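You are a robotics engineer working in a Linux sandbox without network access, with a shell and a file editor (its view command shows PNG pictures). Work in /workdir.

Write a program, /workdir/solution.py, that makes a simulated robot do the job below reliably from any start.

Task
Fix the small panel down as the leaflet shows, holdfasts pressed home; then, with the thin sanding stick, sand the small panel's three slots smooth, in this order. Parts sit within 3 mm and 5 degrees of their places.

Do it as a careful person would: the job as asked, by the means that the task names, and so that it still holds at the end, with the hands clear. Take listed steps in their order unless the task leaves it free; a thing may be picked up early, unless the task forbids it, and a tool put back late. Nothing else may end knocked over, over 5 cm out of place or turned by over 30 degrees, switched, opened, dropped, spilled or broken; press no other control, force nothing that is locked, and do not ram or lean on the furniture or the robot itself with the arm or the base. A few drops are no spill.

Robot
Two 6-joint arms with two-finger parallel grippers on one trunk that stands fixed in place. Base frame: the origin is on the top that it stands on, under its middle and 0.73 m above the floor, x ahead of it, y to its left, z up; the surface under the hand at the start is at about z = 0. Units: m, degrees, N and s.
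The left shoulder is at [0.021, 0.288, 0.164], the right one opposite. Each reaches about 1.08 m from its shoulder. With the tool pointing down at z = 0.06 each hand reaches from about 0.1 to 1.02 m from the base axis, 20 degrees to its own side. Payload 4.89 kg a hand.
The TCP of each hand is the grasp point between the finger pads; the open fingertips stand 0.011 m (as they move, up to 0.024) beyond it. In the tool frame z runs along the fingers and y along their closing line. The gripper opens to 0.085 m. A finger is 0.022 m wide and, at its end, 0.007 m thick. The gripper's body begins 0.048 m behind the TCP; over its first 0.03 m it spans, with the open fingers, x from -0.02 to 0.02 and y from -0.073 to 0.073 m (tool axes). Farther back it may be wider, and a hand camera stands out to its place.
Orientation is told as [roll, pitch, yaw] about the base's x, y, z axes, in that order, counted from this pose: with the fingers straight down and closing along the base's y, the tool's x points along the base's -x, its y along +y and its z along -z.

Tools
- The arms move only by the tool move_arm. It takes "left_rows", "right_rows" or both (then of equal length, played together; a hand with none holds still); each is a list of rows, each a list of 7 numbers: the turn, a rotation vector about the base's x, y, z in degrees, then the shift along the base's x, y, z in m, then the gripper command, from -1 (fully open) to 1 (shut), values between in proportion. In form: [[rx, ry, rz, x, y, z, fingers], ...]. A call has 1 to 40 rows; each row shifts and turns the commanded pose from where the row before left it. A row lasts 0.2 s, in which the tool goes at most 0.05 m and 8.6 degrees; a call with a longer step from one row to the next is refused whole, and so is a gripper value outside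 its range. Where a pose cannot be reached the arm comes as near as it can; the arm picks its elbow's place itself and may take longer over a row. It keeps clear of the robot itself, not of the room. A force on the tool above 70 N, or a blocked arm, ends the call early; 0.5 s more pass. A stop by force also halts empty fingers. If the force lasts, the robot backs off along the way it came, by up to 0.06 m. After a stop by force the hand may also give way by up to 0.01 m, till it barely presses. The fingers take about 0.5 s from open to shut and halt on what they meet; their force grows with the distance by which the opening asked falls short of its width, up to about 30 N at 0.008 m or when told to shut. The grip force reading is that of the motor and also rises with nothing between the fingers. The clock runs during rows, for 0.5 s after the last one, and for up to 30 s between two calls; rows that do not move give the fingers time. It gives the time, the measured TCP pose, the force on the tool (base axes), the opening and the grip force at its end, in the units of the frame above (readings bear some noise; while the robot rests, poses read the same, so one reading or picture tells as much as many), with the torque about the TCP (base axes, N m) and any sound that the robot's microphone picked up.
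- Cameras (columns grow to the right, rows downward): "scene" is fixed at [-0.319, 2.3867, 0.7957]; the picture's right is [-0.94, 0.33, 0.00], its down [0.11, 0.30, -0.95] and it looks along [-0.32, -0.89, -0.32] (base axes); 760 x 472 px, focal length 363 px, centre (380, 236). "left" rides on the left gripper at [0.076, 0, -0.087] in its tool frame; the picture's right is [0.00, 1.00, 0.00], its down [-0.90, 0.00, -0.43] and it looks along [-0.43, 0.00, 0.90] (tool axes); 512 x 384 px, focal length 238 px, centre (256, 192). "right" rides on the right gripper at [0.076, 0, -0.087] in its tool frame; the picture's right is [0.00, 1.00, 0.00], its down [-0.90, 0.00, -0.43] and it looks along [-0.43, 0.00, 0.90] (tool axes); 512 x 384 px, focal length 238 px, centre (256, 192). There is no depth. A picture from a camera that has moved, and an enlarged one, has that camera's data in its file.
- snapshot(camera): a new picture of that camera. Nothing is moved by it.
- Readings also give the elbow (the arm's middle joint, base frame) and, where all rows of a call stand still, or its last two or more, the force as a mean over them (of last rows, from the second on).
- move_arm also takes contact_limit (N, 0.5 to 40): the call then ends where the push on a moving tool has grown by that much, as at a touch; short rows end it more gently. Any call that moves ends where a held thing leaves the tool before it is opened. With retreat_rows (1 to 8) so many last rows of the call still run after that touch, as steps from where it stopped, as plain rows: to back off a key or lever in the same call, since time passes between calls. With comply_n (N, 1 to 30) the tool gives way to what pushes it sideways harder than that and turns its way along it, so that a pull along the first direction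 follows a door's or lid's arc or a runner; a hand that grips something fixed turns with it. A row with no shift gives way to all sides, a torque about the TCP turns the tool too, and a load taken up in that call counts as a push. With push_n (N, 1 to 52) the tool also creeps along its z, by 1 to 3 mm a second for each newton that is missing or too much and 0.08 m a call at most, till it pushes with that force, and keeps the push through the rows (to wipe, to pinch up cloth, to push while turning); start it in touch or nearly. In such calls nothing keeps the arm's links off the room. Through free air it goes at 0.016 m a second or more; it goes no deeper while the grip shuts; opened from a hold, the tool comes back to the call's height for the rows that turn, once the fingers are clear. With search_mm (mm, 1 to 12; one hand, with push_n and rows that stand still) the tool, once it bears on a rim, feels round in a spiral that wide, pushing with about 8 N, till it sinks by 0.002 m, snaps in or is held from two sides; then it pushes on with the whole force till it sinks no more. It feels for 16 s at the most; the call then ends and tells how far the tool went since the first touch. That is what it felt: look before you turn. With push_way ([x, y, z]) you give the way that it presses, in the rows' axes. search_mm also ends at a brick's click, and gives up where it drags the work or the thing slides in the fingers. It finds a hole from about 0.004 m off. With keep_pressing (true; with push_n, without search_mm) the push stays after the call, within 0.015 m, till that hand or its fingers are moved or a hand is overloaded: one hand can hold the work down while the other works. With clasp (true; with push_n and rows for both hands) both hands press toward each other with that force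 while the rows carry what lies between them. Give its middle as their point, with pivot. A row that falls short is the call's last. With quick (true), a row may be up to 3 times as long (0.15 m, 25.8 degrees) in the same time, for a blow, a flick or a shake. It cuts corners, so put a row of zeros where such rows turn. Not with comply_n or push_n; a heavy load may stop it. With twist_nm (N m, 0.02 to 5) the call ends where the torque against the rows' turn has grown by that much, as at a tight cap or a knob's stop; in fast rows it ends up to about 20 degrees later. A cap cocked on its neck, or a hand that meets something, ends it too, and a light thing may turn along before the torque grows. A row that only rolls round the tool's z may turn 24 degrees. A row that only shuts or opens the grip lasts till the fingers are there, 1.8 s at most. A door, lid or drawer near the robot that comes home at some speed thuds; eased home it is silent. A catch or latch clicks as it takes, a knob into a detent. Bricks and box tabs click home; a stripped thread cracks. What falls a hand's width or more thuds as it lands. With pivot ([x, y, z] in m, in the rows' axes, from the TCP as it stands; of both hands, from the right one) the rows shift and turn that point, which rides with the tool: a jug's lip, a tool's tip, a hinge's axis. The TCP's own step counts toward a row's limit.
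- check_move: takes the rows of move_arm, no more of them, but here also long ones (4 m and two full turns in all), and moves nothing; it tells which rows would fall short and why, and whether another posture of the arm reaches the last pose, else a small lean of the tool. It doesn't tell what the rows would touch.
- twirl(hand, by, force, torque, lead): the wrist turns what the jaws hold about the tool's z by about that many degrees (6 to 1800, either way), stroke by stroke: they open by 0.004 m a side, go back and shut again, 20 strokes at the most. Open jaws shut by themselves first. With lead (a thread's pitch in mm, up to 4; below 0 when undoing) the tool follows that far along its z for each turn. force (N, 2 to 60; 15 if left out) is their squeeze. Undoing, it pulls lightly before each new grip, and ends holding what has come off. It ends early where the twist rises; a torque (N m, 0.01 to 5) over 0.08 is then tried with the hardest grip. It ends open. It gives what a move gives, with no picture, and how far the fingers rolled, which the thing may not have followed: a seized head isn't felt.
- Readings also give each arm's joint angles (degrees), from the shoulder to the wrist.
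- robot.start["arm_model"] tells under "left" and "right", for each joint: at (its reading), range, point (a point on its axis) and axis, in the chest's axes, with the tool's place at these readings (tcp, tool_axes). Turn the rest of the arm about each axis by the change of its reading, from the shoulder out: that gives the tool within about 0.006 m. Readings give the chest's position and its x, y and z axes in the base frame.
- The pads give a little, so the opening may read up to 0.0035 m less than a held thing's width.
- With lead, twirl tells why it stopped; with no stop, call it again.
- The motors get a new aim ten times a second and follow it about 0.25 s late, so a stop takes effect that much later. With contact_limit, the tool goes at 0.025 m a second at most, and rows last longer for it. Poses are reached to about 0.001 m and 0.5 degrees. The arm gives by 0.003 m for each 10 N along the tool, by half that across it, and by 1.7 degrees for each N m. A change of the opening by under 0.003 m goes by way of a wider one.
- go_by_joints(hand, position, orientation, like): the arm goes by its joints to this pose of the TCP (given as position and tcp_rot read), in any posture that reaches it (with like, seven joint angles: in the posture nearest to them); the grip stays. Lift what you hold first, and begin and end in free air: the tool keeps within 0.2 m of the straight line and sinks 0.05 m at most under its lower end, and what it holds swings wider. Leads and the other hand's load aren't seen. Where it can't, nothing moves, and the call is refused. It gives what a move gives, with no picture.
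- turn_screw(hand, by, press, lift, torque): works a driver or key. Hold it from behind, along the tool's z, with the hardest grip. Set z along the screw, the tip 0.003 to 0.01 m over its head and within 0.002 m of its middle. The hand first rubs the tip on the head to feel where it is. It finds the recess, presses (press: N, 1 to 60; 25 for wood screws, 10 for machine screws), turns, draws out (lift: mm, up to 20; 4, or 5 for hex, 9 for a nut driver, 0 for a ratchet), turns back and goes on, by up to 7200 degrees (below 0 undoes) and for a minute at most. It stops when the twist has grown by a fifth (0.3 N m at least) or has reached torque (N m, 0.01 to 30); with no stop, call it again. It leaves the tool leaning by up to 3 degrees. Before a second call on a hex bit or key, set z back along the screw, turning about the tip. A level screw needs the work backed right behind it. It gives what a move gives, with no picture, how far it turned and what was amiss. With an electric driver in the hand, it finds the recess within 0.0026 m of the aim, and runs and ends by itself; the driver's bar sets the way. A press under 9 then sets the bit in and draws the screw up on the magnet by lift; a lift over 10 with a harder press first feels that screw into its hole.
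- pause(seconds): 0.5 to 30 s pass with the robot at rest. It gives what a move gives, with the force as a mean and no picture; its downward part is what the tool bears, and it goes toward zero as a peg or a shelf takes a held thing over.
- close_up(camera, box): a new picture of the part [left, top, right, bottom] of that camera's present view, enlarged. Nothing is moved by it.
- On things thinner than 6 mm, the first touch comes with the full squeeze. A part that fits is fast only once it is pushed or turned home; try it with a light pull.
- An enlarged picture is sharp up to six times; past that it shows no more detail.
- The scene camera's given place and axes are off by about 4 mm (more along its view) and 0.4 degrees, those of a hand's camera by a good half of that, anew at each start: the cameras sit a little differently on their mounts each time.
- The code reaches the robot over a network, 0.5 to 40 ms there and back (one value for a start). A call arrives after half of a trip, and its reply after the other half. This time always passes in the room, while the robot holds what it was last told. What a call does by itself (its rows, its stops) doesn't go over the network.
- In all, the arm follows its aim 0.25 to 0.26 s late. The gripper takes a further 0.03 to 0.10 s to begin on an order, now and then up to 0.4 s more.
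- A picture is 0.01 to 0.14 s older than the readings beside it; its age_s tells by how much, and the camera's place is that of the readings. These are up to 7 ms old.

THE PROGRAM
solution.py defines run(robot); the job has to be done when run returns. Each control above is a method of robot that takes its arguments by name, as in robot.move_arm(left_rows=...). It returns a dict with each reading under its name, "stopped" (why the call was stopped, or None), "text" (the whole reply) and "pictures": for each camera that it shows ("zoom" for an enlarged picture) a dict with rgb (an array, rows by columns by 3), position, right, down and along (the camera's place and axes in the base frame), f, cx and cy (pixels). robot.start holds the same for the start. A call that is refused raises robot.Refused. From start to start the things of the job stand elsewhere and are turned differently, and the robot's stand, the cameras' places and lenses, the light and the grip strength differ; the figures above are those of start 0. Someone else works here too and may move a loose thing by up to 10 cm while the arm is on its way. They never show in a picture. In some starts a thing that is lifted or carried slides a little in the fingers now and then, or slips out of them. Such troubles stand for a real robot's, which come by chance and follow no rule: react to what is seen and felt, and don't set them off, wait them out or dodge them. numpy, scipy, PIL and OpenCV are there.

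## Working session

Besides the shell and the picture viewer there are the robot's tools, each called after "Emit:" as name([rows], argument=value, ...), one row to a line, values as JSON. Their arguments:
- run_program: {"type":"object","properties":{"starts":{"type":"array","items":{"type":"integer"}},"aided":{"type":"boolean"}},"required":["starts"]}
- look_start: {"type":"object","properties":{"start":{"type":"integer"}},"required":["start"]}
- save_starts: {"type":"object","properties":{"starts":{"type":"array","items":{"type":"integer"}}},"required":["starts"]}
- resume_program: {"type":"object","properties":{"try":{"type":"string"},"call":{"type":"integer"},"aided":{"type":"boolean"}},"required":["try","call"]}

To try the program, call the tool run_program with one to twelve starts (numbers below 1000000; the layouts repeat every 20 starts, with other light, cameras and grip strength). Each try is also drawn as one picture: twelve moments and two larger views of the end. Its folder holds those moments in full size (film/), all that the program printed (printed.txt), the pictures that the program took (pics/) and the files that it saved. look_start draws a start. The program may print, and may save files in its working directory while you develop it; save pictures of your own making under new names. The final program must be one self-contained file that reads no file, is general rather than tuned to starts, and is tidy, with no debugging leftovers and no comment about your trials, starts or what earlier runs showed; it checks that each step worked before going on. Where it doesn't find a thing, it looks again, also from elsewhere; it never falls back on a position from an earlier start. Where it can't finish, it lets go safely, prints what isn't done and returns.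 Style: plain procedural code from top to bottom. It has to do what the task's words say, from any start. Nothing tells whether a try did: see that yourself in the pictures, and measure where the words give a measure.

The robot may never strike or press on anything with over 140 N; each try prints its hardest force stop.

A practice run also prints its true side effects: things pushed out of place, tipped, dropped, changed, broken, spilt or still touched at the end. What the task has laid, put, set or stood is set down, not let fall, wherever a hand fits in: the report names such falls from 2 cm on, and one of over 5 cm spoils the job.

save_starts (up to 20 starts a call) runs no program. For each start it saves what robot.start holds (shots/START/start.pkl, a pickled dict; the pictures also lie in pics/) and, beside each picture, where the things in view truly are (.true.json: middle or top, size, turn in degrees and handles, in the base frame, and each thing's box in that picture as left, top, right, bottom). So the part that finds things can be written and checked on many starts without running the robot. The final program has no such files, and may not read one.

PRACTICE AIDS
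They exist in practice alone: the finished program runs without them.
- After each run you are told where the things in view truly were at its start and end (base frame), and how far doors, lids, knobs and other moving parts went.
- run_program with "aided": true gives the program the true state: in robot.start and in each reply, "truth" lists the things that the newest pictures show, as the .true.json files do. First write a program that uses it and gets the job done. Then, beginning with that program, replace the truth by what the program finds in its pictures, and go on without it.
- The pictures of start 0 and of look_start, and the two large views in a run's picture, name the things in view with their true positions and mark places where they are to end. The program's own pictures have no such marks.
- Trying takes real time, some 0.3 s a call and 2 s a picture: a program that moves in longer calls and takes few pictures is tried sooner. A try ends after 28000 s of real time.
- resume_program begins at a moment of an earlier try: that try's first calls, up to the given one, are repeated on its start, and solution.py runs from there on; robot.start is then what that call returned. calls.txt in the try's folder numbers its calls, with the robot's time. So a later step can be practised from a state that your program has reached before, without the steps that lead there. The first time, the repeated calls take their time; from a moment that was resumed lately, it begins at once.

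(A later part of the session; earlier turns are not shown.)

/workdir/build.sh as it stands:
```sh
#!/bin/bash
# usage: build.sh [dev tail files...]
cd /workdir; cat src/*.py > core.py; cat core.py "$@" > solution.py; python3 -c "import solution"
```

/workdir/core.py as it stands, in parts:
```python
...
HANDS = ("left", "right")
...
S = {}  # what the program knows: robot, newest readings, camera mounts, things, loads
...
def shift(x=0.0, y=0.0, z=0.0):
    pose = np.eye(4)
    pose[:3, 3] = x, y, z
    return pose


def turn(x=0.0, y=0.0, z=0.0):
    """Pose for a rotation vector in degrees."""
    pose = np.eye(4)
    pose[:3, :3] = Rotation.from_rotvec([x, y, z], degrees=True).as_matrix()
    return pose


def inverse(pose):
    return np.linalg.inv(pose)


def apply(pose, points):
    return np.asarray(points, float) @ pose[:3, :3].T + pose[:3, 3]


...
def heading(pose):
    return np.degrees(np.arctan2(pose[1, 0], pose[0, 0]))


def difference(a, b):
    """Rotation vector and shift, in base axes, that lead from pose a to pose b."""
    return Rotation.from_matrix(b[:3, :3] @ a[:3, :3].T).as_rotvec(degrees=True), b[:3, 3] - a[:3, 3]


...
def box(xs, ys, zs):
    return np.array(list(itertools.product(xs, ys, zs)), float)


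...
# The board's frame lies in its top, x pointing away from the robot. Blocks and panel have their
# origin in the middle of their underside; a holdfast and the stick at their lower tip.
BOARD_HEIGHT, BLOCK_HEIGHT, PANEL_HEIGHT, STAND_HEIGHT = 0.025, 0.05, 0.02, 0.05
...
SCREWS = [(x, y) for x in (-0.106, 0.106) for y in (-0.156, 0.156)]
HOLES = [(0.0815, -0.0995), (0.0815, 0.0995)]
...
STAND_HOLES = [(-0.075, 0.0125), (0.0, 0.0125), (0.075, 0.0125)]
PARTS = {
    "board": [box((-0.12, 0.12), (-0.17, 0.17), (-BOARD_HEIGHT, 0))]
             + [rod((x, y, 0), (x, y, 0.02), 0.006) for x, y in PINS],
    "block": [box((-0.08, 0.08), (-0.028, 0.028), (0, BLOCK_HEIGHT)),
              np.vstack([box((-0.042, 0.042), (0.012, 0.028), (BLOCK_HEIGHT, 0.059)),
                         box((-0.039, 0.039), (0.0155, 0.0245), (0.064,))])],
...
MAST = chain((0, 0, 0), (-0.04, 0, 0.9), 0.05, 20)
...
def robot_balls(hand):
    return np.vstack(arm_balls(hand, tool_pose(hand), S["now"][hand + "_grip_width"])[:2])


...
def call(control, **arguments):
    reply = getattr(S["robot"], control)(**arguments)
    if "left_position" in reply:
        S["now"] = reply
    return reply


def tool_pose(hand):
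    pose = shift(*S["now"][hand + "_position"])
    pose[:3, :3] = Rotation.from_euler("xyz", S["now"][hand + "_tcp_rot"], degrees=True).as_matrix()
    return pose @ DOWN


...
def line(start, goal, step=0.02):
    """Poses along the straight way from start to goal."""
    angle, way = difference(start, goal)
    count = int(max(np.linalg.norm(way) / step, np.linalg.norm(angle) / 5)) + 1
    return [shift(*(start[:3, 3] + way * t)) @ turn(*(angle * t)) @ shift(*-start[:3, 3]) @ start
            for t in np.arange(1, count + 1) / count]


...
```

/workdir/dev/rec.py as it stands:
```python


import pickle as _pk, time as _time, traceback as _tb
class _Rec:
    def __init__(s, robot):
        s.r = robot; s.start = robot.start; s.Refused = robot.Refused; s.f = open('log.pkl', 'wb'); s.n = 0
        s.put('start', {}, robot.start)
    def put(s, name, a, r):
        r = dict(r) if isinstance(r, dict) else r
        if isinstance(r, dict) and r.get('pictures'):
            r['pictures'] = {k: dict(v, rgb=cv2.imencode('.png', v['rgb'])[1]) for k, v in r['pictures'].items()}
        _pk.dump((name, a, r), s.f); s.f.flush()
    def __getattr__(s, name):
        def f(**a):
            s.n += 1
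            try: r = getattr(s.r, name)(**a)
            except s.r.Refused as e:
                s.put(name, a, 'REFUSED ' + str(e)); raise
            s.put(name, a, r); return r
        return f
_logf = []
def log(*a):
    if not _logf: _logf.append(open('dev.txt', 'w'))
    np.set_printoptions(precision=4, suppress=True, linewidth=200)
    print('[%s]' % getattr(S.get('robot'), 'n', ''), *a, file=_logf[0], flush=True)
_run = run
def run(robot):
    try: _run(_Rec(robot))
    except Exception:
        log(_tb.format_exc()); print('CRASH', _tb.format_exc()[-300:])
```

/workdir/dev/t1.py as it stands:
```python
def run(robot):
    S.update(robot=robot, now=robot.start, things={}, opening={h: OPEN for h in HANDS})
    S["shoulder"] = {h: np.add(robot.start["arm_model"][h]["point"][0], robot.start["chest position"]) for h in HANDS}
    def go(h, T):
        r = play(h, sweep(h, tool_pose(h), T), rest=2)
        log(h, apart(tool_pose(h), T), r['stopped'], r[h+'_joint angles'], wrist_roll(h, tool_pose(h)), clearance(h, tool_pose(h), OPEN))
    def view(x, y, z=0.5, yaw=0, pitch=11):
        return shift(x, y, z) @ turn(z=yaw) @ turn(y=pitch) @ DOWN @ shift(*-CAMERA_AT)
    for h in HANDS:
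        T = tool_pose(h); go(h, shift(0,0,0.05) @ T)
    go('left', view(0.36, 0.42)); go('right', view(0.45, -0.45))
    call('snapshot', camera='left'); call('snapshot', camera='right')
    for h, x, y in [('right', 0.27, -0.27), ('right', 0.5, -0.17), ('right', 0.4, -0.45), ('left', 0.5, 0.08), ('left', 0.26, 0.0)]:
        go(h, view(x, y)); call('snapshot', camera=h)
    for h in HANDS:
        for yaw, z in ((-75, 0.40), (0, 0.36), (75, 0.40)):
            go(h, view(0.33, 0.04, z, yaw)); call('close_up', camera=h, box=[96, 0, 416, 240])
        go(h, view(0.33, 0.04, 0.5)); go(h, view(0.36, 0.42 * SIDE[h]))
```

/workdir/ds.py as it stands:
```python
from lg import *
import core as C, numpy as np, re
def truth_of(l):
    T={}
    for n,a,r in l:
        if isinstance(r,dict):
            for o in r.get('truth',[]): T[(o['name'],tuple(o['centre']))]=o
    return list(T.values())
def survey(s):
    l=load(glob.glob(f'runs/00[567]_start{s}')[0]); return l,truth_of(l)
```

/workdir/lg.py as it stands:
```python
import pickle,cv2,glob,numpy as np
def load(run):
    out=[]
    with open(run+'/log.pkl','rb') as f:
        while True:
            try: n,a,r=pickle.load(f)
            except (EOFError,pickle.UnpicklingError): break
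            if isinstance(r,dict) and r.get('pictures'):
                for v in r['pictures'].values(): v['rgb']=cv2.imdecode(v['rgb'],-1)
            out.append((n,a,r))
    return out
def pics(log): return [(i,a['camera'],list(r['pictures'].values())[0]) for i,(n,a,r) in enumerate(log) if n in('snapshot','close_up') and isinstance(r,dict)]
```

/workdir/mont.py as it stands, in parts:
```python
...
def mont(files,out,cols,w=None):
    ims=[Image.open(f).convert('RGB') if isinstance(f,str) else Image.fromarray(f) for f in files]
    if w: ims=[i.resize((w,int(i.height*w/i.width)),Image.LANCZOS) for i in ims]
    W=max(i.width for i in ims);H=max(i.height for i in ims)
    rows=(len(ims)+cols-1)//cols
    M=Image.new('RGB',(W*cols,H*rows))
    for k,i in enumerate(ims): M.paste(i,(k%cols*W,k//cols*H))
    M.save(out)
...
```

View /workdir/v/a.png

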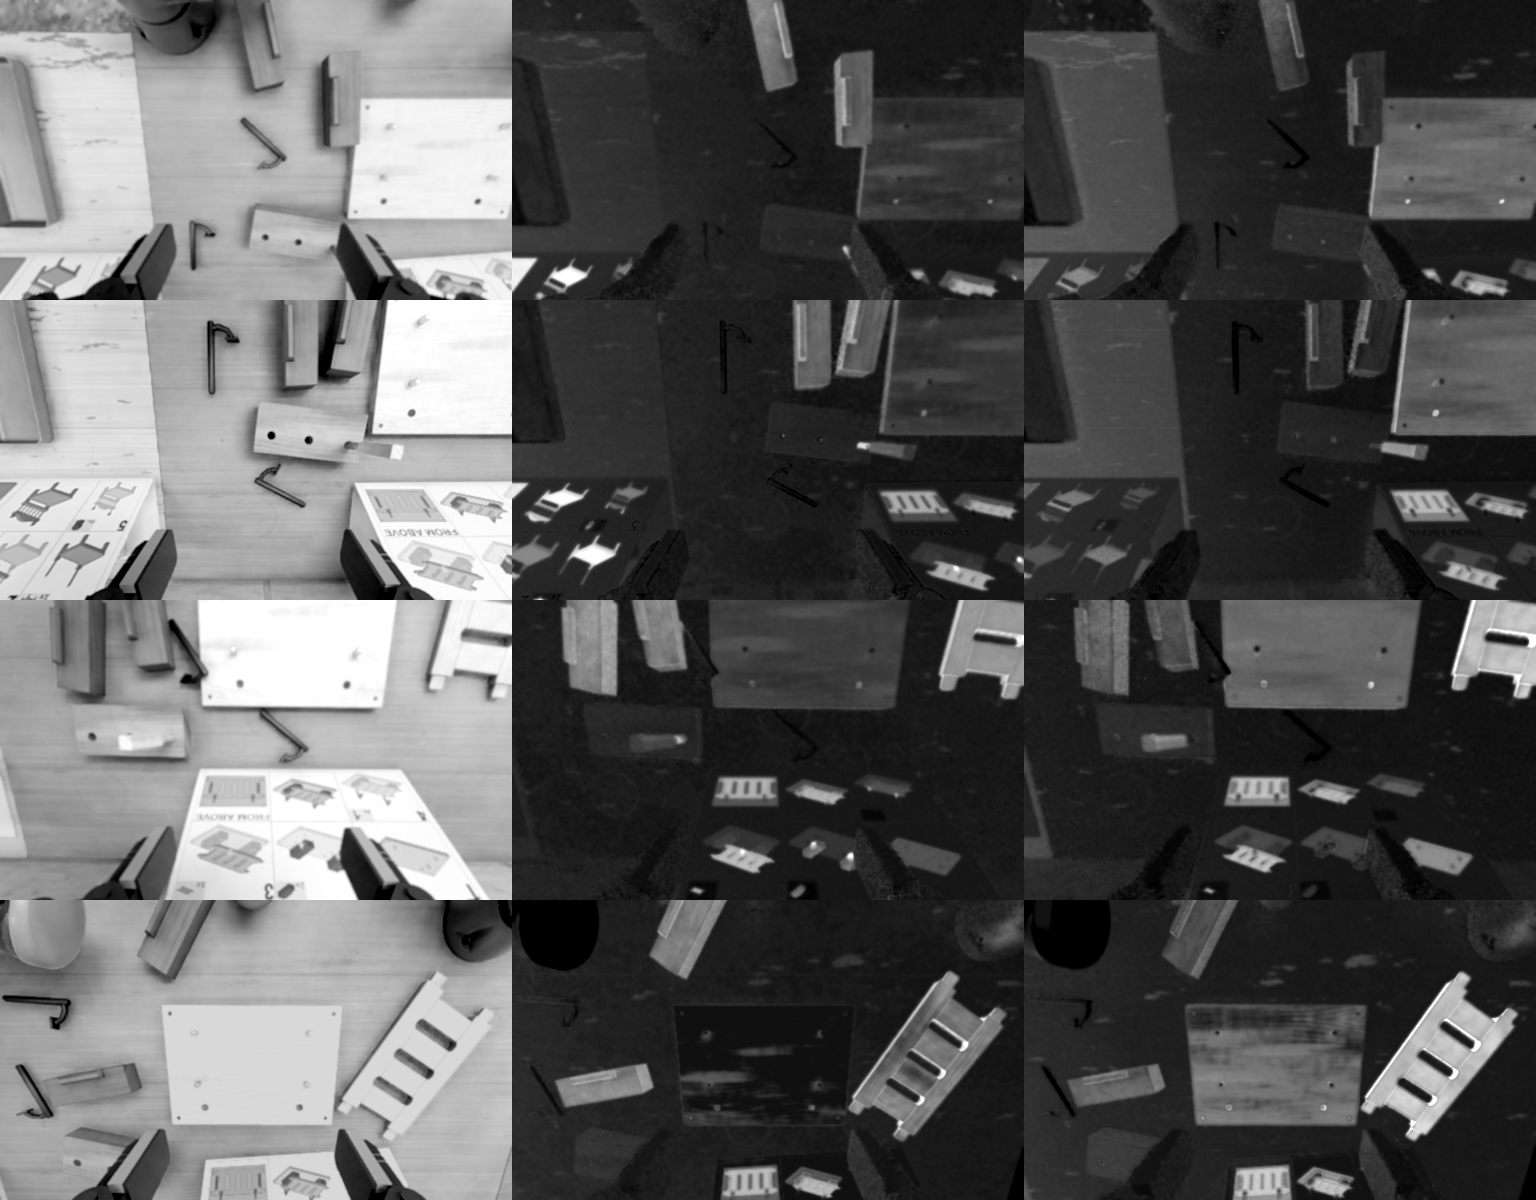

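```bash
cd /workdir; cat > src/3_vision.py <<'E'


# ---------------------------------------------------------------- pictures

# For each kind: weights on log red, green and blue that make it stand out, and its usual contrast in them.
# Only differences within one picture are used, so exposure and colour cast drop out.
TINTS = {"board": ((0, 2, -1), 0.45), "block": ((1, -1.6, 0.6), 0.11), "panel": ((1, 0, -1), 0.4),
         "holdfast": ((-1.5, 0, 0.5), 0.55), "stick": ((1, 0, -1), 0.25), "stand": ((0.5, 0.5, 0), 0.5),
         "leaflet": ((0, 0, 1), 0.25)}
# Dark round marks on a thing: x, y, z, radius.
MARKS = {"board": [(x, y, 0, 0.0042) for x, y in SCREWS] + [(x, y, 0, 0.0076) for x, y in HOLES],
         "stand": [(x, y, STAND_HEIGHT, 0.0085) for x, y in STAND_HOLES[1:]]}


def camera_frame(raw):
    pose = shift(*raw["position"])
    pose[:3, :3] = Rotation.from_matrix(np.column_stack([raw["right"], raw["down"], raw["along"]])).as_matrix()
    return pose


def camera_pose(picture):
    return picture["given"] @ S["mount"][picture["hand"]]


def project(picture, points, camera=None):
    local = apply(inverse(camera_pose(picture) if camera is None else camera), points)
    return local[..., :2] / np.maximum(local[..., 2:], 0.005) * picture["f"] + picture["centre"]


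def sample(image, pixels):
    pixels = np.asarray(pixels, np.float32)
    return cv2.remap(image, pixels[..., 0], pixels[..., 1], cv2.INTER_LINEAR, borderValue=0)


def prepare(hand, raw):
    """A picture's log colours and camera, and a mask of the pixels that the robot does not fill."""
    picture = {"hand": hand, "given": camera_frame(raw), "f": raw["f"], "centre": np.array([raw["cx"], raw["cy"]]) - 0.5,
               "log": np.log(cv2.GaussianBlur(raw["rgb"].astype(np.float32), (0, 0), 0.6) + 8)}
    height, width = raw["rgb"].shape[:2]
    pixels = np.dstack(np.meshgrid(np.arange(1.5, width, 4), np.arange(1.5, height, 4)))
    rays = np.dstack([(pixels - picture["centre"]) / raw["f"], np.ones(pixels.shape[:2])])
    rays /= np.linalg.norm(rays, axis=2, keepdims=True)
    balls = np.vstack([robot_balls(h) for h in HANDS] + [MAST])
    centres = apply(inverse(camera_pose(picture)), balls[:, :3])
    tangents = (centres ** 2).sum(1) - (balls[:, 3] + 0.0015) ** 2
    ahead = (tangents > 0) & (centres[:, 2] > 0.015)
    free = ~(rays @ centres[ahead].T > np.sqrt(tangents[ahead])).any(2)
    picture["free"] = cv2.resize(free.astype(np.float32), (width, height))
    return picture


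def look(hand, points=None):
    """A picture from a hand's camera, enlarged to the given points if there are any."""
    if points is not None:
        lens = S["lens"][hand]
        pixels = project(lens, points, tool_pose(hand) @ lens["on tool"])
        low, high = np.clip([pixels.min(0), pixels.max(0)], 0, 2 * lens["centre"])
        size = np.array([4, 3]) * int(max(((high - low + 12) / [4, 3]).max(), 22))
        if size[0] < 1.7 * lens["centre"][0]:
            corner = np.clip((low + high - size) / 2, 0, 2 * lens["centre"] - size).astype(int)
            reply = call("close_up", camera=hand, box=[*map(int, corner), *map(int, corner + size)])
            return prepare(hand, reply["pictures"]["zoom"])
    return prepare(hand, call("snapshot", camera=hand)["pictures"][hand])


def corners(kind, pose, margin=0.012):
    points = np.vstack(PARTS[kind])
    return apply(pose, box(*zip(points.min(0) - margin, points.max(0) + margin)))


# ---------------------------------------------------------------- fitting a shape to pictures

def outline(kind, pose, picture, spacing=6.0):
    """Points of a thing's outline in a picture (in its own frame) and the outward directions in the picture."""
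    points, normals, hulls = [], [], []
    for part in PARTS[kind][:1 if kind == "board" else None]:
        pixels = project(picture, apply(pose, part))
        hull = cv2.convexHull(pixels.astype(np.float32), returnPoints=False)[:, 0]
        edges = pixels[np.roll(hull, -1)] - pixels[hull]
        lengths = np.linalg.norm(edges, axis=1)
        outward = edges[:, ::-1] * [1, -1] / np.maximum(lengths, 1e-9)[:, None]
        hulls.append((outward, (outward * pixels[hull]).sum(1)))
        ends = np.cumsum(lengths)
        places = np.linspace(0, ends[-1], int(min(ends[-1] / spacing, 250)) + 1, endpoint=False) + 0.5
        edge = np.searchsorted(ends, places) % len(hull)
        share = 1 - (ends[edge] - places)[:, None] / np.maximum(lengths[edge, None], 1e-9)
        points.append((1 - share) * part[hull[edge]] + share * part[np.roll(hull, -1)[edge]])
        normals.append(outward[edge])
    points, normals = np.vstack(points), np.vstack(normals)
    beyond = project(picture, apply(pose, points)) + 3 * normals
    bare = np.all([(beyond @ outward.T - offsets).max(1) > 1 for outward, offsets in hulls], axis=0) & (kind != "stand")
    points, normals = [points[bare]], [normals[bare]]
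    angles = np.arange(16) * np.pi / 8
    for x, y, z, radius in MARKS.get(kind, ()):
        points.append(np.column_stack([x + radius * np.cos(angles), y + radius * np.sin(angles), np.full(16, z)]))
        pixels = project(picture, apply(pose, points[-1]))
        inward = (np.roll(pixels, 1, axis=0) - np.roll(pixels, -1, axis=0))[:, ::-1] * [-1, 1]
        normals.append(inward / np.linalg.norm(inward, axis=1, keepdims=True))
    return np.vstack(points), np.vstack(normals)


def find_edges(kind, pose, picture, reach):
    """Looks across the expected outline for the thing's edge. Gives the outline points that are in view,
    their directions, the edge pixels, whether each is a clear edge, and metres per pixel."""
    points, normals = outline(kind, pose, picture)
    world = apply(pose, points)
    pixels, scale = project(picture, world), apply(inverse(camera_pose(picture)), world)[:, 2] / picture["f"]
    if not len(points):
        return points, normals, pixels, np.zeros(0, bool), scale
    seen = (sample(picture["free"], pixels[:, None] + [[-4], [0], [4]] * normals[:, None]).min(1) > 0.99) & (scale > 0)
    points, normals, pixels, scale = points[seen], normals[seen], pixels[seen], scale[seen]
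    if not len(points):
        return points, normals, pixels, np.zeros(0, bool), scale
    span = np.clip(reach / scale, 2.0, 40.0)[:, None]
    steps = np.arange(-int(span.max()) - 4, int(span.max()) + 4.1, 0.5)
    across = pixels[:, None] + steps[:, None] * normals[:, None]
    colours = np.mean([sample(picture["log"], across + side * normals[:, None, ::-1] * [1, -1]) for side in (-1.2, 0, 1.2)], 0)
    weights, contrast = TINTS[kind]
    tint = colours @ np.array(weights) / contrast
    fall = -gaussian_filter1d(tint, 3.0, axis=1, order=1) * 8
    sharp = np.linalg.norm(gaussian_filter1d(np.exp(colours), 1.6, axis=1, order=1), axis=2)
    usable = (abs(steps) <= span) & (sample(picture["free"], across) > 0.99)
    merit = np.clip(fall, 0, 0.6) * sharp * usable
    peak = np.clip((merit * (1.3 - abs(steps) / span)).argmax(1), 1, len(steps) - 2)
    rows = np.arange(len(points))
    before, top, after = (sharp[rows, peak + k] for k in (-1, 0, 1))
    offset = steps[peak] + np.clip(0.25 * (after - before) / np.maximum(2 * top - before - after, 1e-6), -0.5, 0.5)
    return points, normals, pixels + offset[:, None] * normals, (fall[rows, peak] > 0.25) & (merit[rows, peak] > 0), scale


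def nudge(numbers):
    return shift(*numbers[3:6]) @ turn(*numbers[:3])


def fit(kind, pose, pictures, give, reach=0.008, pivot=None, calibrate=False):
    """Moves a pose until the thing's outline lies on the edges in the pictures. give tells how freely it may
    turn about and shift along the axes of pivot. Returns the pose and the share of the outline that agrees."""
    pivot = shift(*corners(kind, pose).mean(0)) if pivot is None else pivot
    start, mounts = inverse(pivot) @ pose, dict(S["mount"])
    give = np.concatenate([give] + [[0.5] * 3 + [0.004] * 3] * (2 * calibrate))
    numbers = np.zeros(len(give))

    def misses(scaled):
        moved = pivot @ nudge(scaled * give) @ start
        errors = [scaled * 0.6]
        for picture, (points, normals, edges, clear, _) in zip(pictures, found):
            camera = picture["given"] @ mounts[picture["hand"]]
            if calibrate:
                camera = camera @ nudge((scaled * give)[6 + 6 * HANDS.index(picture["hand"]):])
            miss = ((project(picture, apply(moved, points[clear]), camera) - edges[clear]) * normals[clear]).sum(1)
            errors.append(np.sign(miss) * np.sqrt(np.log1p((miss / softness) ** 2)) * softness)
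        return np.concatenate(errors)

    for share, softness in ((1.0, 4.0), (0.6, 2.0), (0.3, 1.0), (0.15, 0.6)):
        found = [find_edges(kind, pose, picture, reach * share) for picture in pictures]
        numbers = least_squares(misses, numbers, max_nfev=12).x
        pose = pivot @ nudge(numbers * give) @ start
        for k, hand in enumerate(HANDS[:2 * calibrate]):
            S["mount"][hand] = mounts[hand] @ nudge((numbers * give)[6 + 6 * k:])
    return pose, agreement(kind, pose, pictures)


def agreement(kind, pose, pictures):
    """The share of a thing's outline, as far as it is in view, that lies on clear edges."""
    good, total = 0, 8
    for picture in pictures:
        points, _, edges, clear, scale = find_edges(kind, pose, picture, 0.0025)
        miss = np.linalg.norm(edges - project(picture, apply(pose, points)), axis=1)
        good += (clear & (miss < np.maximum(1.2, 0.001 / scale))).sum()
        total += len(points)
    return good / total


ON_BENCH = (0.2, 0.2, 10, 0.02, 0.02, 0.0002)
ANY_WAY = (8, 8, 10, 0.02, 0.02, 0.008)


# ---------------------------------------------------------------- searching the bench

CELL = 0.003
MAP_X, MAP_Y = np.arange(-0.09, 0.81, CELL), np.arange(-0.99, 0.75, CELL)


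def plan_view(kind, pictures, height):
    """How the kind's tint stands out on a level plane, averaged over the pictures that see each place."""
    places = np.dstack([*np.meshgrid(MAP_X, MAP_Y, indexing="ij"), np.full((len(MAP_X), len(MAP_Y)), height)])
    weights, contrast = TINTS[kind]
    total, count = np.zeros(places.shape[:2], np.float32), np.zeros(places.shape[:2], np.float32)
    for picture in pictures:
        pixels = project(picture, places)
        sight = places - camera_pose(picture)[:3, 3]
        weight = (sample(picture["free"], pixels) > 0.99) * (sight[..., 2] ** 2 / (sight ** 2).sum(2)) ** 6
        tint = picture["log"] @ np.float32(weights) / contrast
        total += weight * (sample(tint, pixels) - np.median(tint[picture["free"] > 0.99]))
        count += weight
    return np.where(count > 0.003, total / np.maximum(count, 1e-6), np.nan).astype(np.float32)


def probes(kind, rest):
    """Pairs of places just inside and just outside the outline of a thing at rest, seen from above."""
    if kind == "leaflet":
        return [((-0.087, y), (-0.106, y)) for y in np.linspace(-0.2, 0.2, 24)]
    above = {"hand": "left", "given": shift(z=10) @ turn(x=180) @ inverse(S["mount"]["left"]), "f": 1e4, "centre": np.zeros(2)}
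    points, normals = outline(kind, rest, above, {"board": 30, "panel": 30, "block": 14}.get(kind, 9))
    inner, outer = {"holdfast": (0.005, 0.007), "stand": (0.005, 0.008)}.get(kind, (0.006, 0.008))
    return [(point - inner * normal, point + outer * normal) for point, normal in zip(apply(rest, points)[:, :2], normals * [1, -1])]


def search(kind, pictures, rest, height, headings, count):
    """The likeliest poses of a thing that rests in the given way with its outline at the given height."""
    view, margin = plan_view(kind, pictures, height), 75
    padded = np.pad(view, margin, constant_values=np.nan)
    best, best_heading = np.zeros(view.shape, np.float32), np.zeros(view.shape)
    pairs = np.array(probes(kind, rest))
    for angle in headings:
        score = np.zeros(view.shape, np.float32)
        for pair in np.rint(pairs @ turn(z=angle)[:2, :2].T / CELL).astype(int) + margin:
            inside, outside = (padded[i:i + view.shape[0], j:j + view.shape[1]] for i, j in pair)
            score += np.fmax(np.minimum(inside - outside, 1), -0.1)
        best_heading[score > best] = angle
        best = np.maximum(best, score)
    poses = []
    for _ in range(count):
        i, j = np.unravel_index(best.argmax(), best.shape)
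        poses.append((best[i, j] / len(pairs), shift(MAP_X[i], MAP_Y[j]) @ turn(z=best_heading[i, j]) @ rest))
        best[max(i - 8, 0):i + 9, max(j - 8, 0):j + 9] = 0
    return poses
E
cat > off.py <<'E'
from lg import *
import core as C, numpy as np, time
from ds import truth_of
from core import S
np.set_printoptions(precision=4,suppress=True,linewidth=200)
def init(l):
    st=l[0][2]
    S.update(now=st,things={},opening={h:C.OPEN for h in C.HANDS},mount={h:np.eye(4) for h in C.HANDS})
    S["shoulder"]={h:np.add(st["arm_model"][h]["point"][0],st["chest position"]) for h in C.HANDS}
def prepared(l,only=None):
    out={}
    for i,(n,a,r) in enumerate(l):
        if not isinstance(r,dict): continue
        if 'left_position' in r: S['now']=r
        if n in('snapshot','close_up') and (only is None or i in only):
            raw=list(r['pictures'].values())[0]; p=C.prepare(a['camera'],raw); p['rgb']=raw['rgb']; p['tool']={h:C.tool_pose(h) for h in C.HANDS}; out[i]=p
    return out
def draw(p,items,k=2,reach=0.0025,mask=True):
    im=p['rgb'].copy()
    if mask: im[p['free']<0.99]=(im[p['free']<0.99]*0.7+[0,0,70]).astype(np.uint8)
    im=cv2.resize(im,None,fx=k,fy=k,interpolation=cv2.INTER_CUBIC)
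    for kind,pose in items:
        pts,n,e,cl,sc=C.find_edges(kind,pose,p,reach)
        if not len(pts): continue
        uv=C.project(p,C.apply(pose,pts))
        for a,b,c in zip(uv,e,cl):
            a=tuple(np.rint((a+.5)*k-.5).astype(int)); b=tuple(np.rint((b+.5)*k-.5).astype(int))
            if c: cv2.line(im,a,b,(255,255,0),1)
            cv2.circle(im,a,1,(0,255,0) if c else (255,0,0),-1)
    return im
def survey(s):
    l=load(glob.glob(f'runs/00[567]_start{s}')[0]); init(l); return list(prepared(l).values()),truth_of(l)
E
./build.sh dev/t1.py dev/rec.py; cat > t2.py <<'E'
from off import *
from mont import mont
import sys
for s in map(int,sys.argv[1:]):
    P,T=survey(s); sv=P[:7]; items=[]
    t=time.time()
    (sc,b),=C.search('board',sv,C.shift(z=.025),.025,range(-20,21,4),1)
    b,q=C.fit('board',b,sv,C.ON_BENCH); q0=q
    b,q=C.fit('board',b,P[7:],C.ON_BENCH,calibrate=True); items.append(('board',b))
    print(s,'board %.2f %.2f %.2f'%(sc,q0,q),b[:3,3],'%.2f'%C.heading(b),[np.r_[C.difference(np.eye(4),S['mount'][h])[0],S['mount'][h][:3,3]*1000].round(2) for h in C.HANDS],'%.1f'%(time.time()-t))
    if len(sys.argv)>3: continue
    for kind,rest,h,hd,n in [('block',np.eye(4),.05,range(0,180,5),3),('panel',np.eye(4),.02,range(0,180,4),2),('stand',np.eye(4),.05,range(0,360,4),3),('leaflet',np.eye(4),0,range(-20,21,3),3),
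        ('holdfast',C.shift(0,0,.008)@C.turn(x=90)@C.shift(0.02,0,-.06),.008,range(0,360,5),3),('holdfast',C.shift(0,0,.008)@C.turn(x=-90)@C.shift(0.02,0,-.06),.008,range(0,360,5),3)]:
        t=time.time(); cs=C.search(kind,sv,rest,h,hd,n); t1=time.time()-t
        for sc,p in cs:
            p,q=C.fit(kind,p,sv,C.ANY_WAY if kind=='holdfast' else C.ON_BENCH)
            print('  ',kind,'%.2f %.2f'%(sc,q),C.corners(kind,p).mean(0),'%.1f'%C.heading(p),'%.1f %.1f'%(t1,time.time()-t))
            if q>.4: items.append((kind,p))
    mont([draw(P[k],items) for k in (1,6,3,8)],'v/a.png',2)
E
python3 t2.py 0
```

```text
0 board 0.81 0.90 0.93 [0.3371 0.0979 0.0247] -0.72 [array([-0.2 , -0.28,  0.42,  0.42, -0.73, -1.82]), array([ 0.22, -0.04,  0.59,  0.1 ,  1.15,  0.06])] 2.3
   block 0.95 0.75 [ 0.237  -0.1104  0.0322] 157.8 0.8 1.1
   block 0.93 0.67 [ 0.2972 -0.2281  0.0324] -1.5 0.8 1.3
   block 0.76 0.28 [ 0.5858 -0.8853  0.032 ] 122.4 0.8 1.5
   panel 0.98 0.76 [0.2755 0.4427 0.0101] 21.9 1.4 1.6
   panel 0.66 0.40 [0.3009 0.3816 0.0101] 21.4 1.4 1.9
   stand 1.00 0.69 [ 0.3471 -0.8789  0.025 ] 3.4 1.6 1.8
   stand 1.00 0.33 [ 0.3478 -0.8438  0.025 ] -172.6 1.6 2.0
   stand 1.00 0.43 [ 0.3851 -0.8544  0.025 ] 171.8 1.6 2.2
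   leaflet 1.00 0.44 [0.5804 0.2408 0.1329] -5.1 0.3 0.6
   leaflet 0.98 0.32 [0.5729 0.1158 0.1326] -3.3 0.3 0.8
   leaflet 0.96 0.32 [0.5817 0.2535 0.1325] -5.3 0.3 1.1
   holdfast 0.80 0.69 [ 0.3254 -0.3193  0.0063] 80.4 1.7 2.0
   holdfast 0.70 0.43 [0.488  0.1238 0.0192] 178.4 1.7 2.2
   holdfast 0.70 0.44 [0.4884 0.1885 0.026 ] -179.4 1.7 2.5
   holdfast 0.93 0.59 [ 0.5415 -0.0691  0.008 ] 159.9 1.7 2.0
   holdfast 0.70 0.37 [0.4875 0.082  0.0181] 179.6 1.7 2.3
   holdfast 0.70 0.42 [0.4422 0.1614 0.0235] -1.1 1.7 2.5
```

View /workdir/v/a.png

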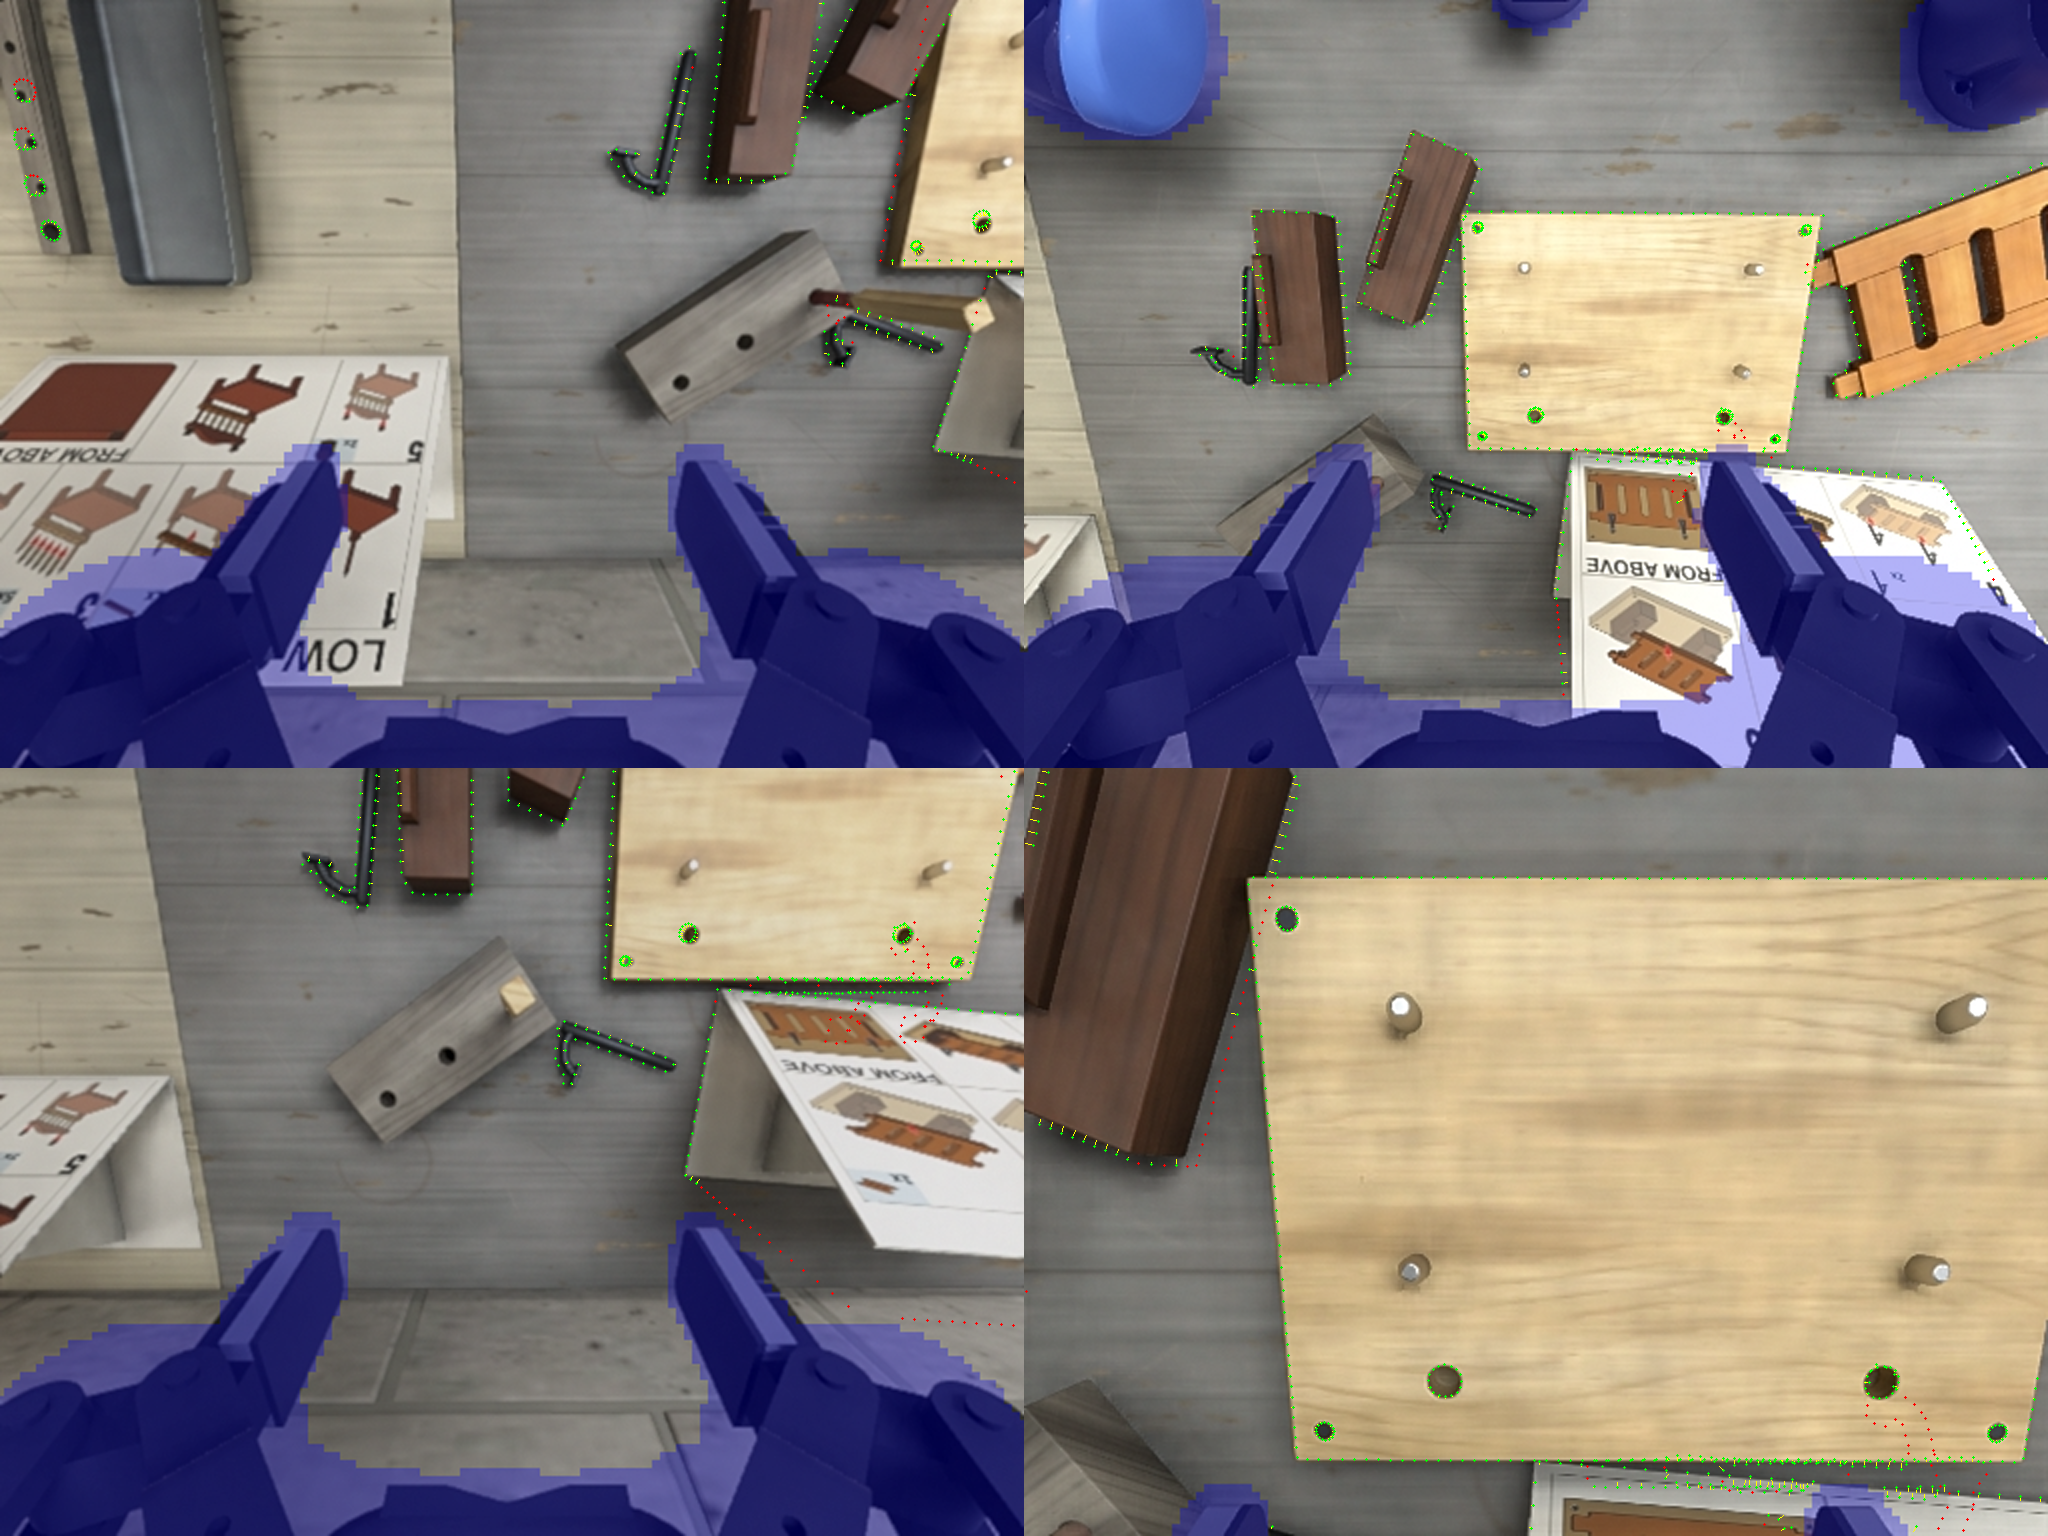

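```bash
cd /workdir; cat > t2.py <<'E'
from off import *
import sys
for s in map(int,sys.argv[1:]):
    P,T=survey(s); sv=P[:7]; items=[]
    (sc,b),=C.search('board',sv,C.shift(z=.025),.025,range(-20,21,4),1)
    b,q=C.fit('board',b,sv,C.ON_BENCH); q0=q
    b,q=C.fit('board',b,P,C.ON_BENCH,calibrate=True); items.append(('board',b))
    err=[]
    for o in T:
        if o['name'] in('small panel','bearer block'):
            kind=o['name'].split()[1]; p=C.shift(*o['centre'][:2])@C.turn(z=o['yaw']+90)
            p1,q1=C.fit(kind,p,sv,C.ON_BENCH); err+=[*((p1-p)[:2,3]*1000)]
    print(s,'%.2f %.2f %.2f'%(sc,q0,q),b[:3,3],'%.2f'%C.heading(b),*[np.r_[C.difference(np.eye(4),S['mount'][h])[0],S['mount'][h][:3,3]*1000].round(1) for h in C.HANDS],np.round(err,1))
E
python3 t2.py 0 1 2 3 4 5 6 7 8 9 10 11 12 13 2>&1 | sed 's/  */ /g'
python3 - <<'E'
from off import *
P,T=survey(0)
p=P[3]; c=C.camera_pose(p)
Tl=C.shift(.576,.24)@C.turn(z=-5)
for uv in [(875/2,(1245-768)/2),(688/2,(1175-768)/2),(722/2,(990-768)/2)]:
    d=c[:3,:3]@np.r_[(np.array(uv)-p['centre'])/p['f'],1]; o=C.apply(C.inverse(Tl),c[:3,3]); d=Tl[:3,:3].T@d
    t=(-.21-o[1])/d[1]; print(o+t*d)
E
```

```text
0 0.81 0.90 0.93 [0.3364 0.0979 0.0247] -0.04 [ 0. 0.2 -0.2 -1.5 0.7 -1.2] [ 0.2 -0.1 -0.1 1.5 0.8 -0.2] [1.4 0.9 1.4 0.6 1.6 0.9]
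1 0.72 0.86 0.96 [0.3345 0.0979 0.0236] -0.08 [-0.2 0.2 -0.2 -2.9 -2.1 -2.1] [-0. -0. -0.1 3.5 1.1 -0.8] [-0.6 -0. -0.4 0.6 -1.2 0.8]
2 0.81 0.87 0.86 [0.3347 0.0977 0.025 ] -0.04 [ 0. 0.1 -0.1 -0.6 -1.2 0.4] [ 0.4 -0.1 0.1 -0. 4. -0.9] [-1.2 0.6 -1.2 0.4 -0. 0.9]
3 0.74 0.73 0.96 [0.3354 0.0976 0.0235] -0.07 [ 0. 0. -0.2 -4.6 -0.7 -1.3] [ 0. -0.2 0.1 0.9 4. -3.2] [-0.5 0.2 -0. 0.8 -0.1 1.3]
4 0.82 0.70 0.95 [ 0.3359 -0.0033 0.0244] 0.01 [ 0.2 0. -0.3 -1.3 3.9 0.8] [ 0. -0.1 -0.1 0.7 -0.9 -0.9] [ 1. 0.2 0.9 -1.6 -0.1 0.1]
5 0.82 0.67 0.94 [0.3347 0.0971 0.0241] 0.00 [ 0. -0.2 -0.3 -3.1 1.5 -5.7] [-0.1 -0.1 0. 0.9 0.1 4.8] [-0.3 -0.7 -0.8 -1.2 -0.3 0.9]
6 0.77 0.81 0.95 [ 0.3352 -0.0017 0.0254] 0.00 [ 0.1 0. 0.2 -1. -0.3 -2.7] [-0. -0.4 -0.5 1.3 -1.1 -6.4] [-0.4 0.6 0.2 0.3 -0.1 2.6]
7 0.72 0.58 0.94 [0.3354 0.0973 0.0255] 0.00 [ 0. 0.2 0.3 2. 1.4 -3.8] [-0.2 -0.2 -0.1 -0.9 -1. -0.3] [ 0.9 0.1 0.4 1.1 0.4 -0.4]
8 0.77 0.84 0.96 [0.336 0.0984 0.0255] -0.03 [-0.2 0.2 0.2 0.1 -1.2 -3.9] [ 0.1 -0.3 0.1 1.1 -2. -2.7] [0.3 1.2 0.9 1.7 0.3 0.8]
9 0.74 0.74 0.96 [ 0.3347 -0.0028 0.0255] -0.06 [-0.3 0.3 -0.1 -0.6 -3.2 -6.2] [-0. -0.4 -0.3 1.2 1.6 -3.3] [-1.4 -0. -1. 0.9 -0.5 1.1]
10 0.79 0.69 0.95 [0.3347 0.0981 0.0241] -0.06 [ 0. 0.2 0.1 -1.7 -2.6 -0.8] [-0.1 0. 0.2 1.3 -0.1 -4.6] [-0.4 0.4 -1. 1.1 -0.8 1.5]
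11 0.73 0.86 0.95 [ 0.3344 -0.1033 0.023 ] -0.03 [-0.1 0.2 -0.1 -2.9 -1.3 -7.5] [-0.2 -0. -0.4 -0.7 0.2 -1. ] [-0. -1.6 -1.2 -0.1 0. 0.4]
12 0.74 0.72 0.95 [ 0.3361 -0.003 0.0264] 0.01 [ 0.3 -0. 0. 1.6 2.5 -3.3] [-0.1 -0.4 -0.1 -0.4 0.6 -1.9] [-0.1 -0.8 0.9 -0.4 0.3 1.2]
13 0.79 0.81 0.92 [ 0.3358 -0.0538 0.0258] 0.02 [-0.2 0. -0. 2.1 -1.4 -1.8] [-0. -0.1 0.1 -0.9 -0.6 -3.3] [ 0.8 -0.6 0.4 -1.6 0.3 -0. ]
[ 0.0566 -0.21    0.2669]
[ 0.0972 -0.21    0.014 ]
[-0.0914 -0.21    0.012 ]
```

```bash
cd /workdir; cat > t3.py <<'E'
from off import *
from scipy.optimize import least_squares
from scipy.sparse import lil_matrix
M=np.array(C.MARKS['board']); obs=[]; boards=[]
for s in range(20):
    P,T=survey(s); sv=P[:7]
    (sc,b),=C.search('board',sv,C.shift(z=.025),.025,range(-4,5,4),1)
    b,q=C.fit('board',b,sv,C.ON_BENCH); b,q=C.fit('board',b,P,C.ON_BENCH,calibrate=True); boards.append(b)
    for k,p in enumerate(P):
        pts,n,e,cl,sc=C.find_edges('board',b,p,0.002)
        for m in range(6):
            sel=cl&(np.linalg.norm(pts[:,:2]-M[m,:2],axis=1)<0.009)
            if sel.sum()<15: continue
            r=((e-C.project(p,C.apply(b,pts)))*n).sum(1)[sel]; A=np.c_[n[sel],np.ones(sel.sum())]
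            x,res,*_=np.linalg.lstsq(A,r,rcond=None)
            if np.std(A@x-r)<0.35: obs.append((s,k,p['hand'],p['given'],p['f'],p['centre'],m,C.project(p,C.apply(b,M[m,:3]))+x[:2],x[2]*sc[sel].mean()))
pickle.dump((obs,boards),open('obs.pkl','wb'))
E
python3 t3.py; cat > t4.py <<'E'
from off import *
from scipy.optimize import least_squares
obs,boards=pickle.load(open('obs.pkl','rb')); print(len(obs))
print('radius err',[round(np.median([o[8] for o in obs if o[6]==m and o[1]>=7])*1000,2) for m in range(6)])
for s in range(0,20,2):
    O=[o for o in obs if o[0]==s]
    def f(x,full=False):
        b=C.shift(x[0],x[1],.025+x[15])@C.turn(z=x[2]); r=[]
        Mk=[(a*(.106+x[16]),c*(.156+x[17]),x[20]) for a in(-1,1) for c in(-1,1)]+[(.0815+x[18],c*(.0995+x[19]),0) for c in(-1,1)]
        mt={'left':C.nudge(x[3:9]),'right':C.nudge(x[9:15])}
        for o in O: r.append(C.project(dict(f=o[4],centre=o[5]),C.apply(b,Mk[o[6]]),o[3]@mt[o[2]])-o[7])
        return np.r_[np.ravel(r),x[15]*1e5]
    x=np.zeros(21); x[:2]=boards[s][:2,3]
    R=least_squares(f,x,loss='soft_l1',f_scale=.3,x_scale='jac'); x=R.x
    print(s,len(O),'rms %.2f'%np.std(R.fun),x[:3],(x[16:]*1000).round(2),x[3:6].round(2),(x[6:9]*1000).round(1),x[9:12].round(2),(x[12:15]*1000).round(1))
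E
python3 t4.py | sed 's/  */ /g'
```

```text
1049
radius err [np.float64(0.17), np.float64(-0.11), np.float64(0.18), np.float64(0.14), np.float64(-0.15), np.float64(-0.11)]
0 53 rms 0.38 [ 0.3361 0.0974 -0.0029] [-0.92 -0.93 0.22 -0.51 0.44] [ 0.11 0.11 -0.22] [-0.9 0.7 -0.5] [ 0.18 0.13 -0.08] [-0.2 0.4 1.1]
2 53 rms 0.38 [ 0.3343 0.0975 -0.0261] [-0.92 -0.89 0.21 -0.61 0.42] [ 0.02 0.04 -0.1 ] [ 0.1 -1.7 1.7] [0.28 0.09 0.07] [-0.8 2.6 0.2]
4 54 rms 0.32 [ 0.3358 -0.0032 0.0165] [-0.89 -0.99 0.36 -0.56 0.56] [ 0.11 0.02 -0.3 ] [-1.2 3.1 1.2] [ 0.15 0.05 -0.06] [-0.4 -0.3 0.1]
6 57 rms 0.35 [ 0.3351 -0.0017 -0.0265] [-0.89 -0.98 0.32 -0.51 0.66] [ 0.06 -0.01 0.17] [-0.5 -0.7 -0.8] [ 0.12 -0.32 -0.42] [ 0.3 -0.6 -4.9]
8 53 rms 0.30 [ 0.336 0.098 -0.0181] [-0.83 -0.84 0.19 -0.49 0.27] [-0.11 0.18 0.1 ] [ 0.9 -1. -2.3] [ 0.13 -0.12 0.18] [ 0. -2. -0.6]
10 51 rms 0.24 [ 0.3345 0.0978 -0.032 ] [-0.89 -0.86 0.23 -0.57 0.4 ] [0.09 0.05 0.12] [-0.9 -2.2 -0.5] [-0.15 0.17 0.21] [ 0.2 -0.9 -4.2]
12 56 rms 0.36 [ 0.3361 -0.003 -0.0103] [-0.92 -1. 0.28 -0.54 0.5 ] [ 0.26 -0.08 0.05] [ 2.1 1.9 -0.6] [ 0.02 -0.22 0.02] [-1.5 0.5 0.9]
14 52 rms 0.26 [ 0.3359 0.0969 -0.002 ] [-0.88 -0.87 0.28 -0.57 0.37] [ 0.01 -0.04 0.2 ] [ 0. 1.3 -0.4] [ 0.32 -0.05 0.24] [-3.2 1.3 4.3]
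16 50 rms 0.32 [0.2853 0.047 0.064 ] [-0.82 -0.78 0.39 -0.46 0.42] [ 0.15 0.08 -0. ] [ 1.1 0.5 -0.2] [-0.05 0.09 -0.18] [ 2.4 -1.8 -3.2]
18 53 rms 0.26 [ 0.3348 0.0973 -0.0515] [-0.86 -0.84 0.22 -0.49 0.52] [-0. -0.17 0.33] [ 0.5 -1. -4.5] [ 0.01 0.32 -0. ] [ 1.9 -1.6 -3. ]
```

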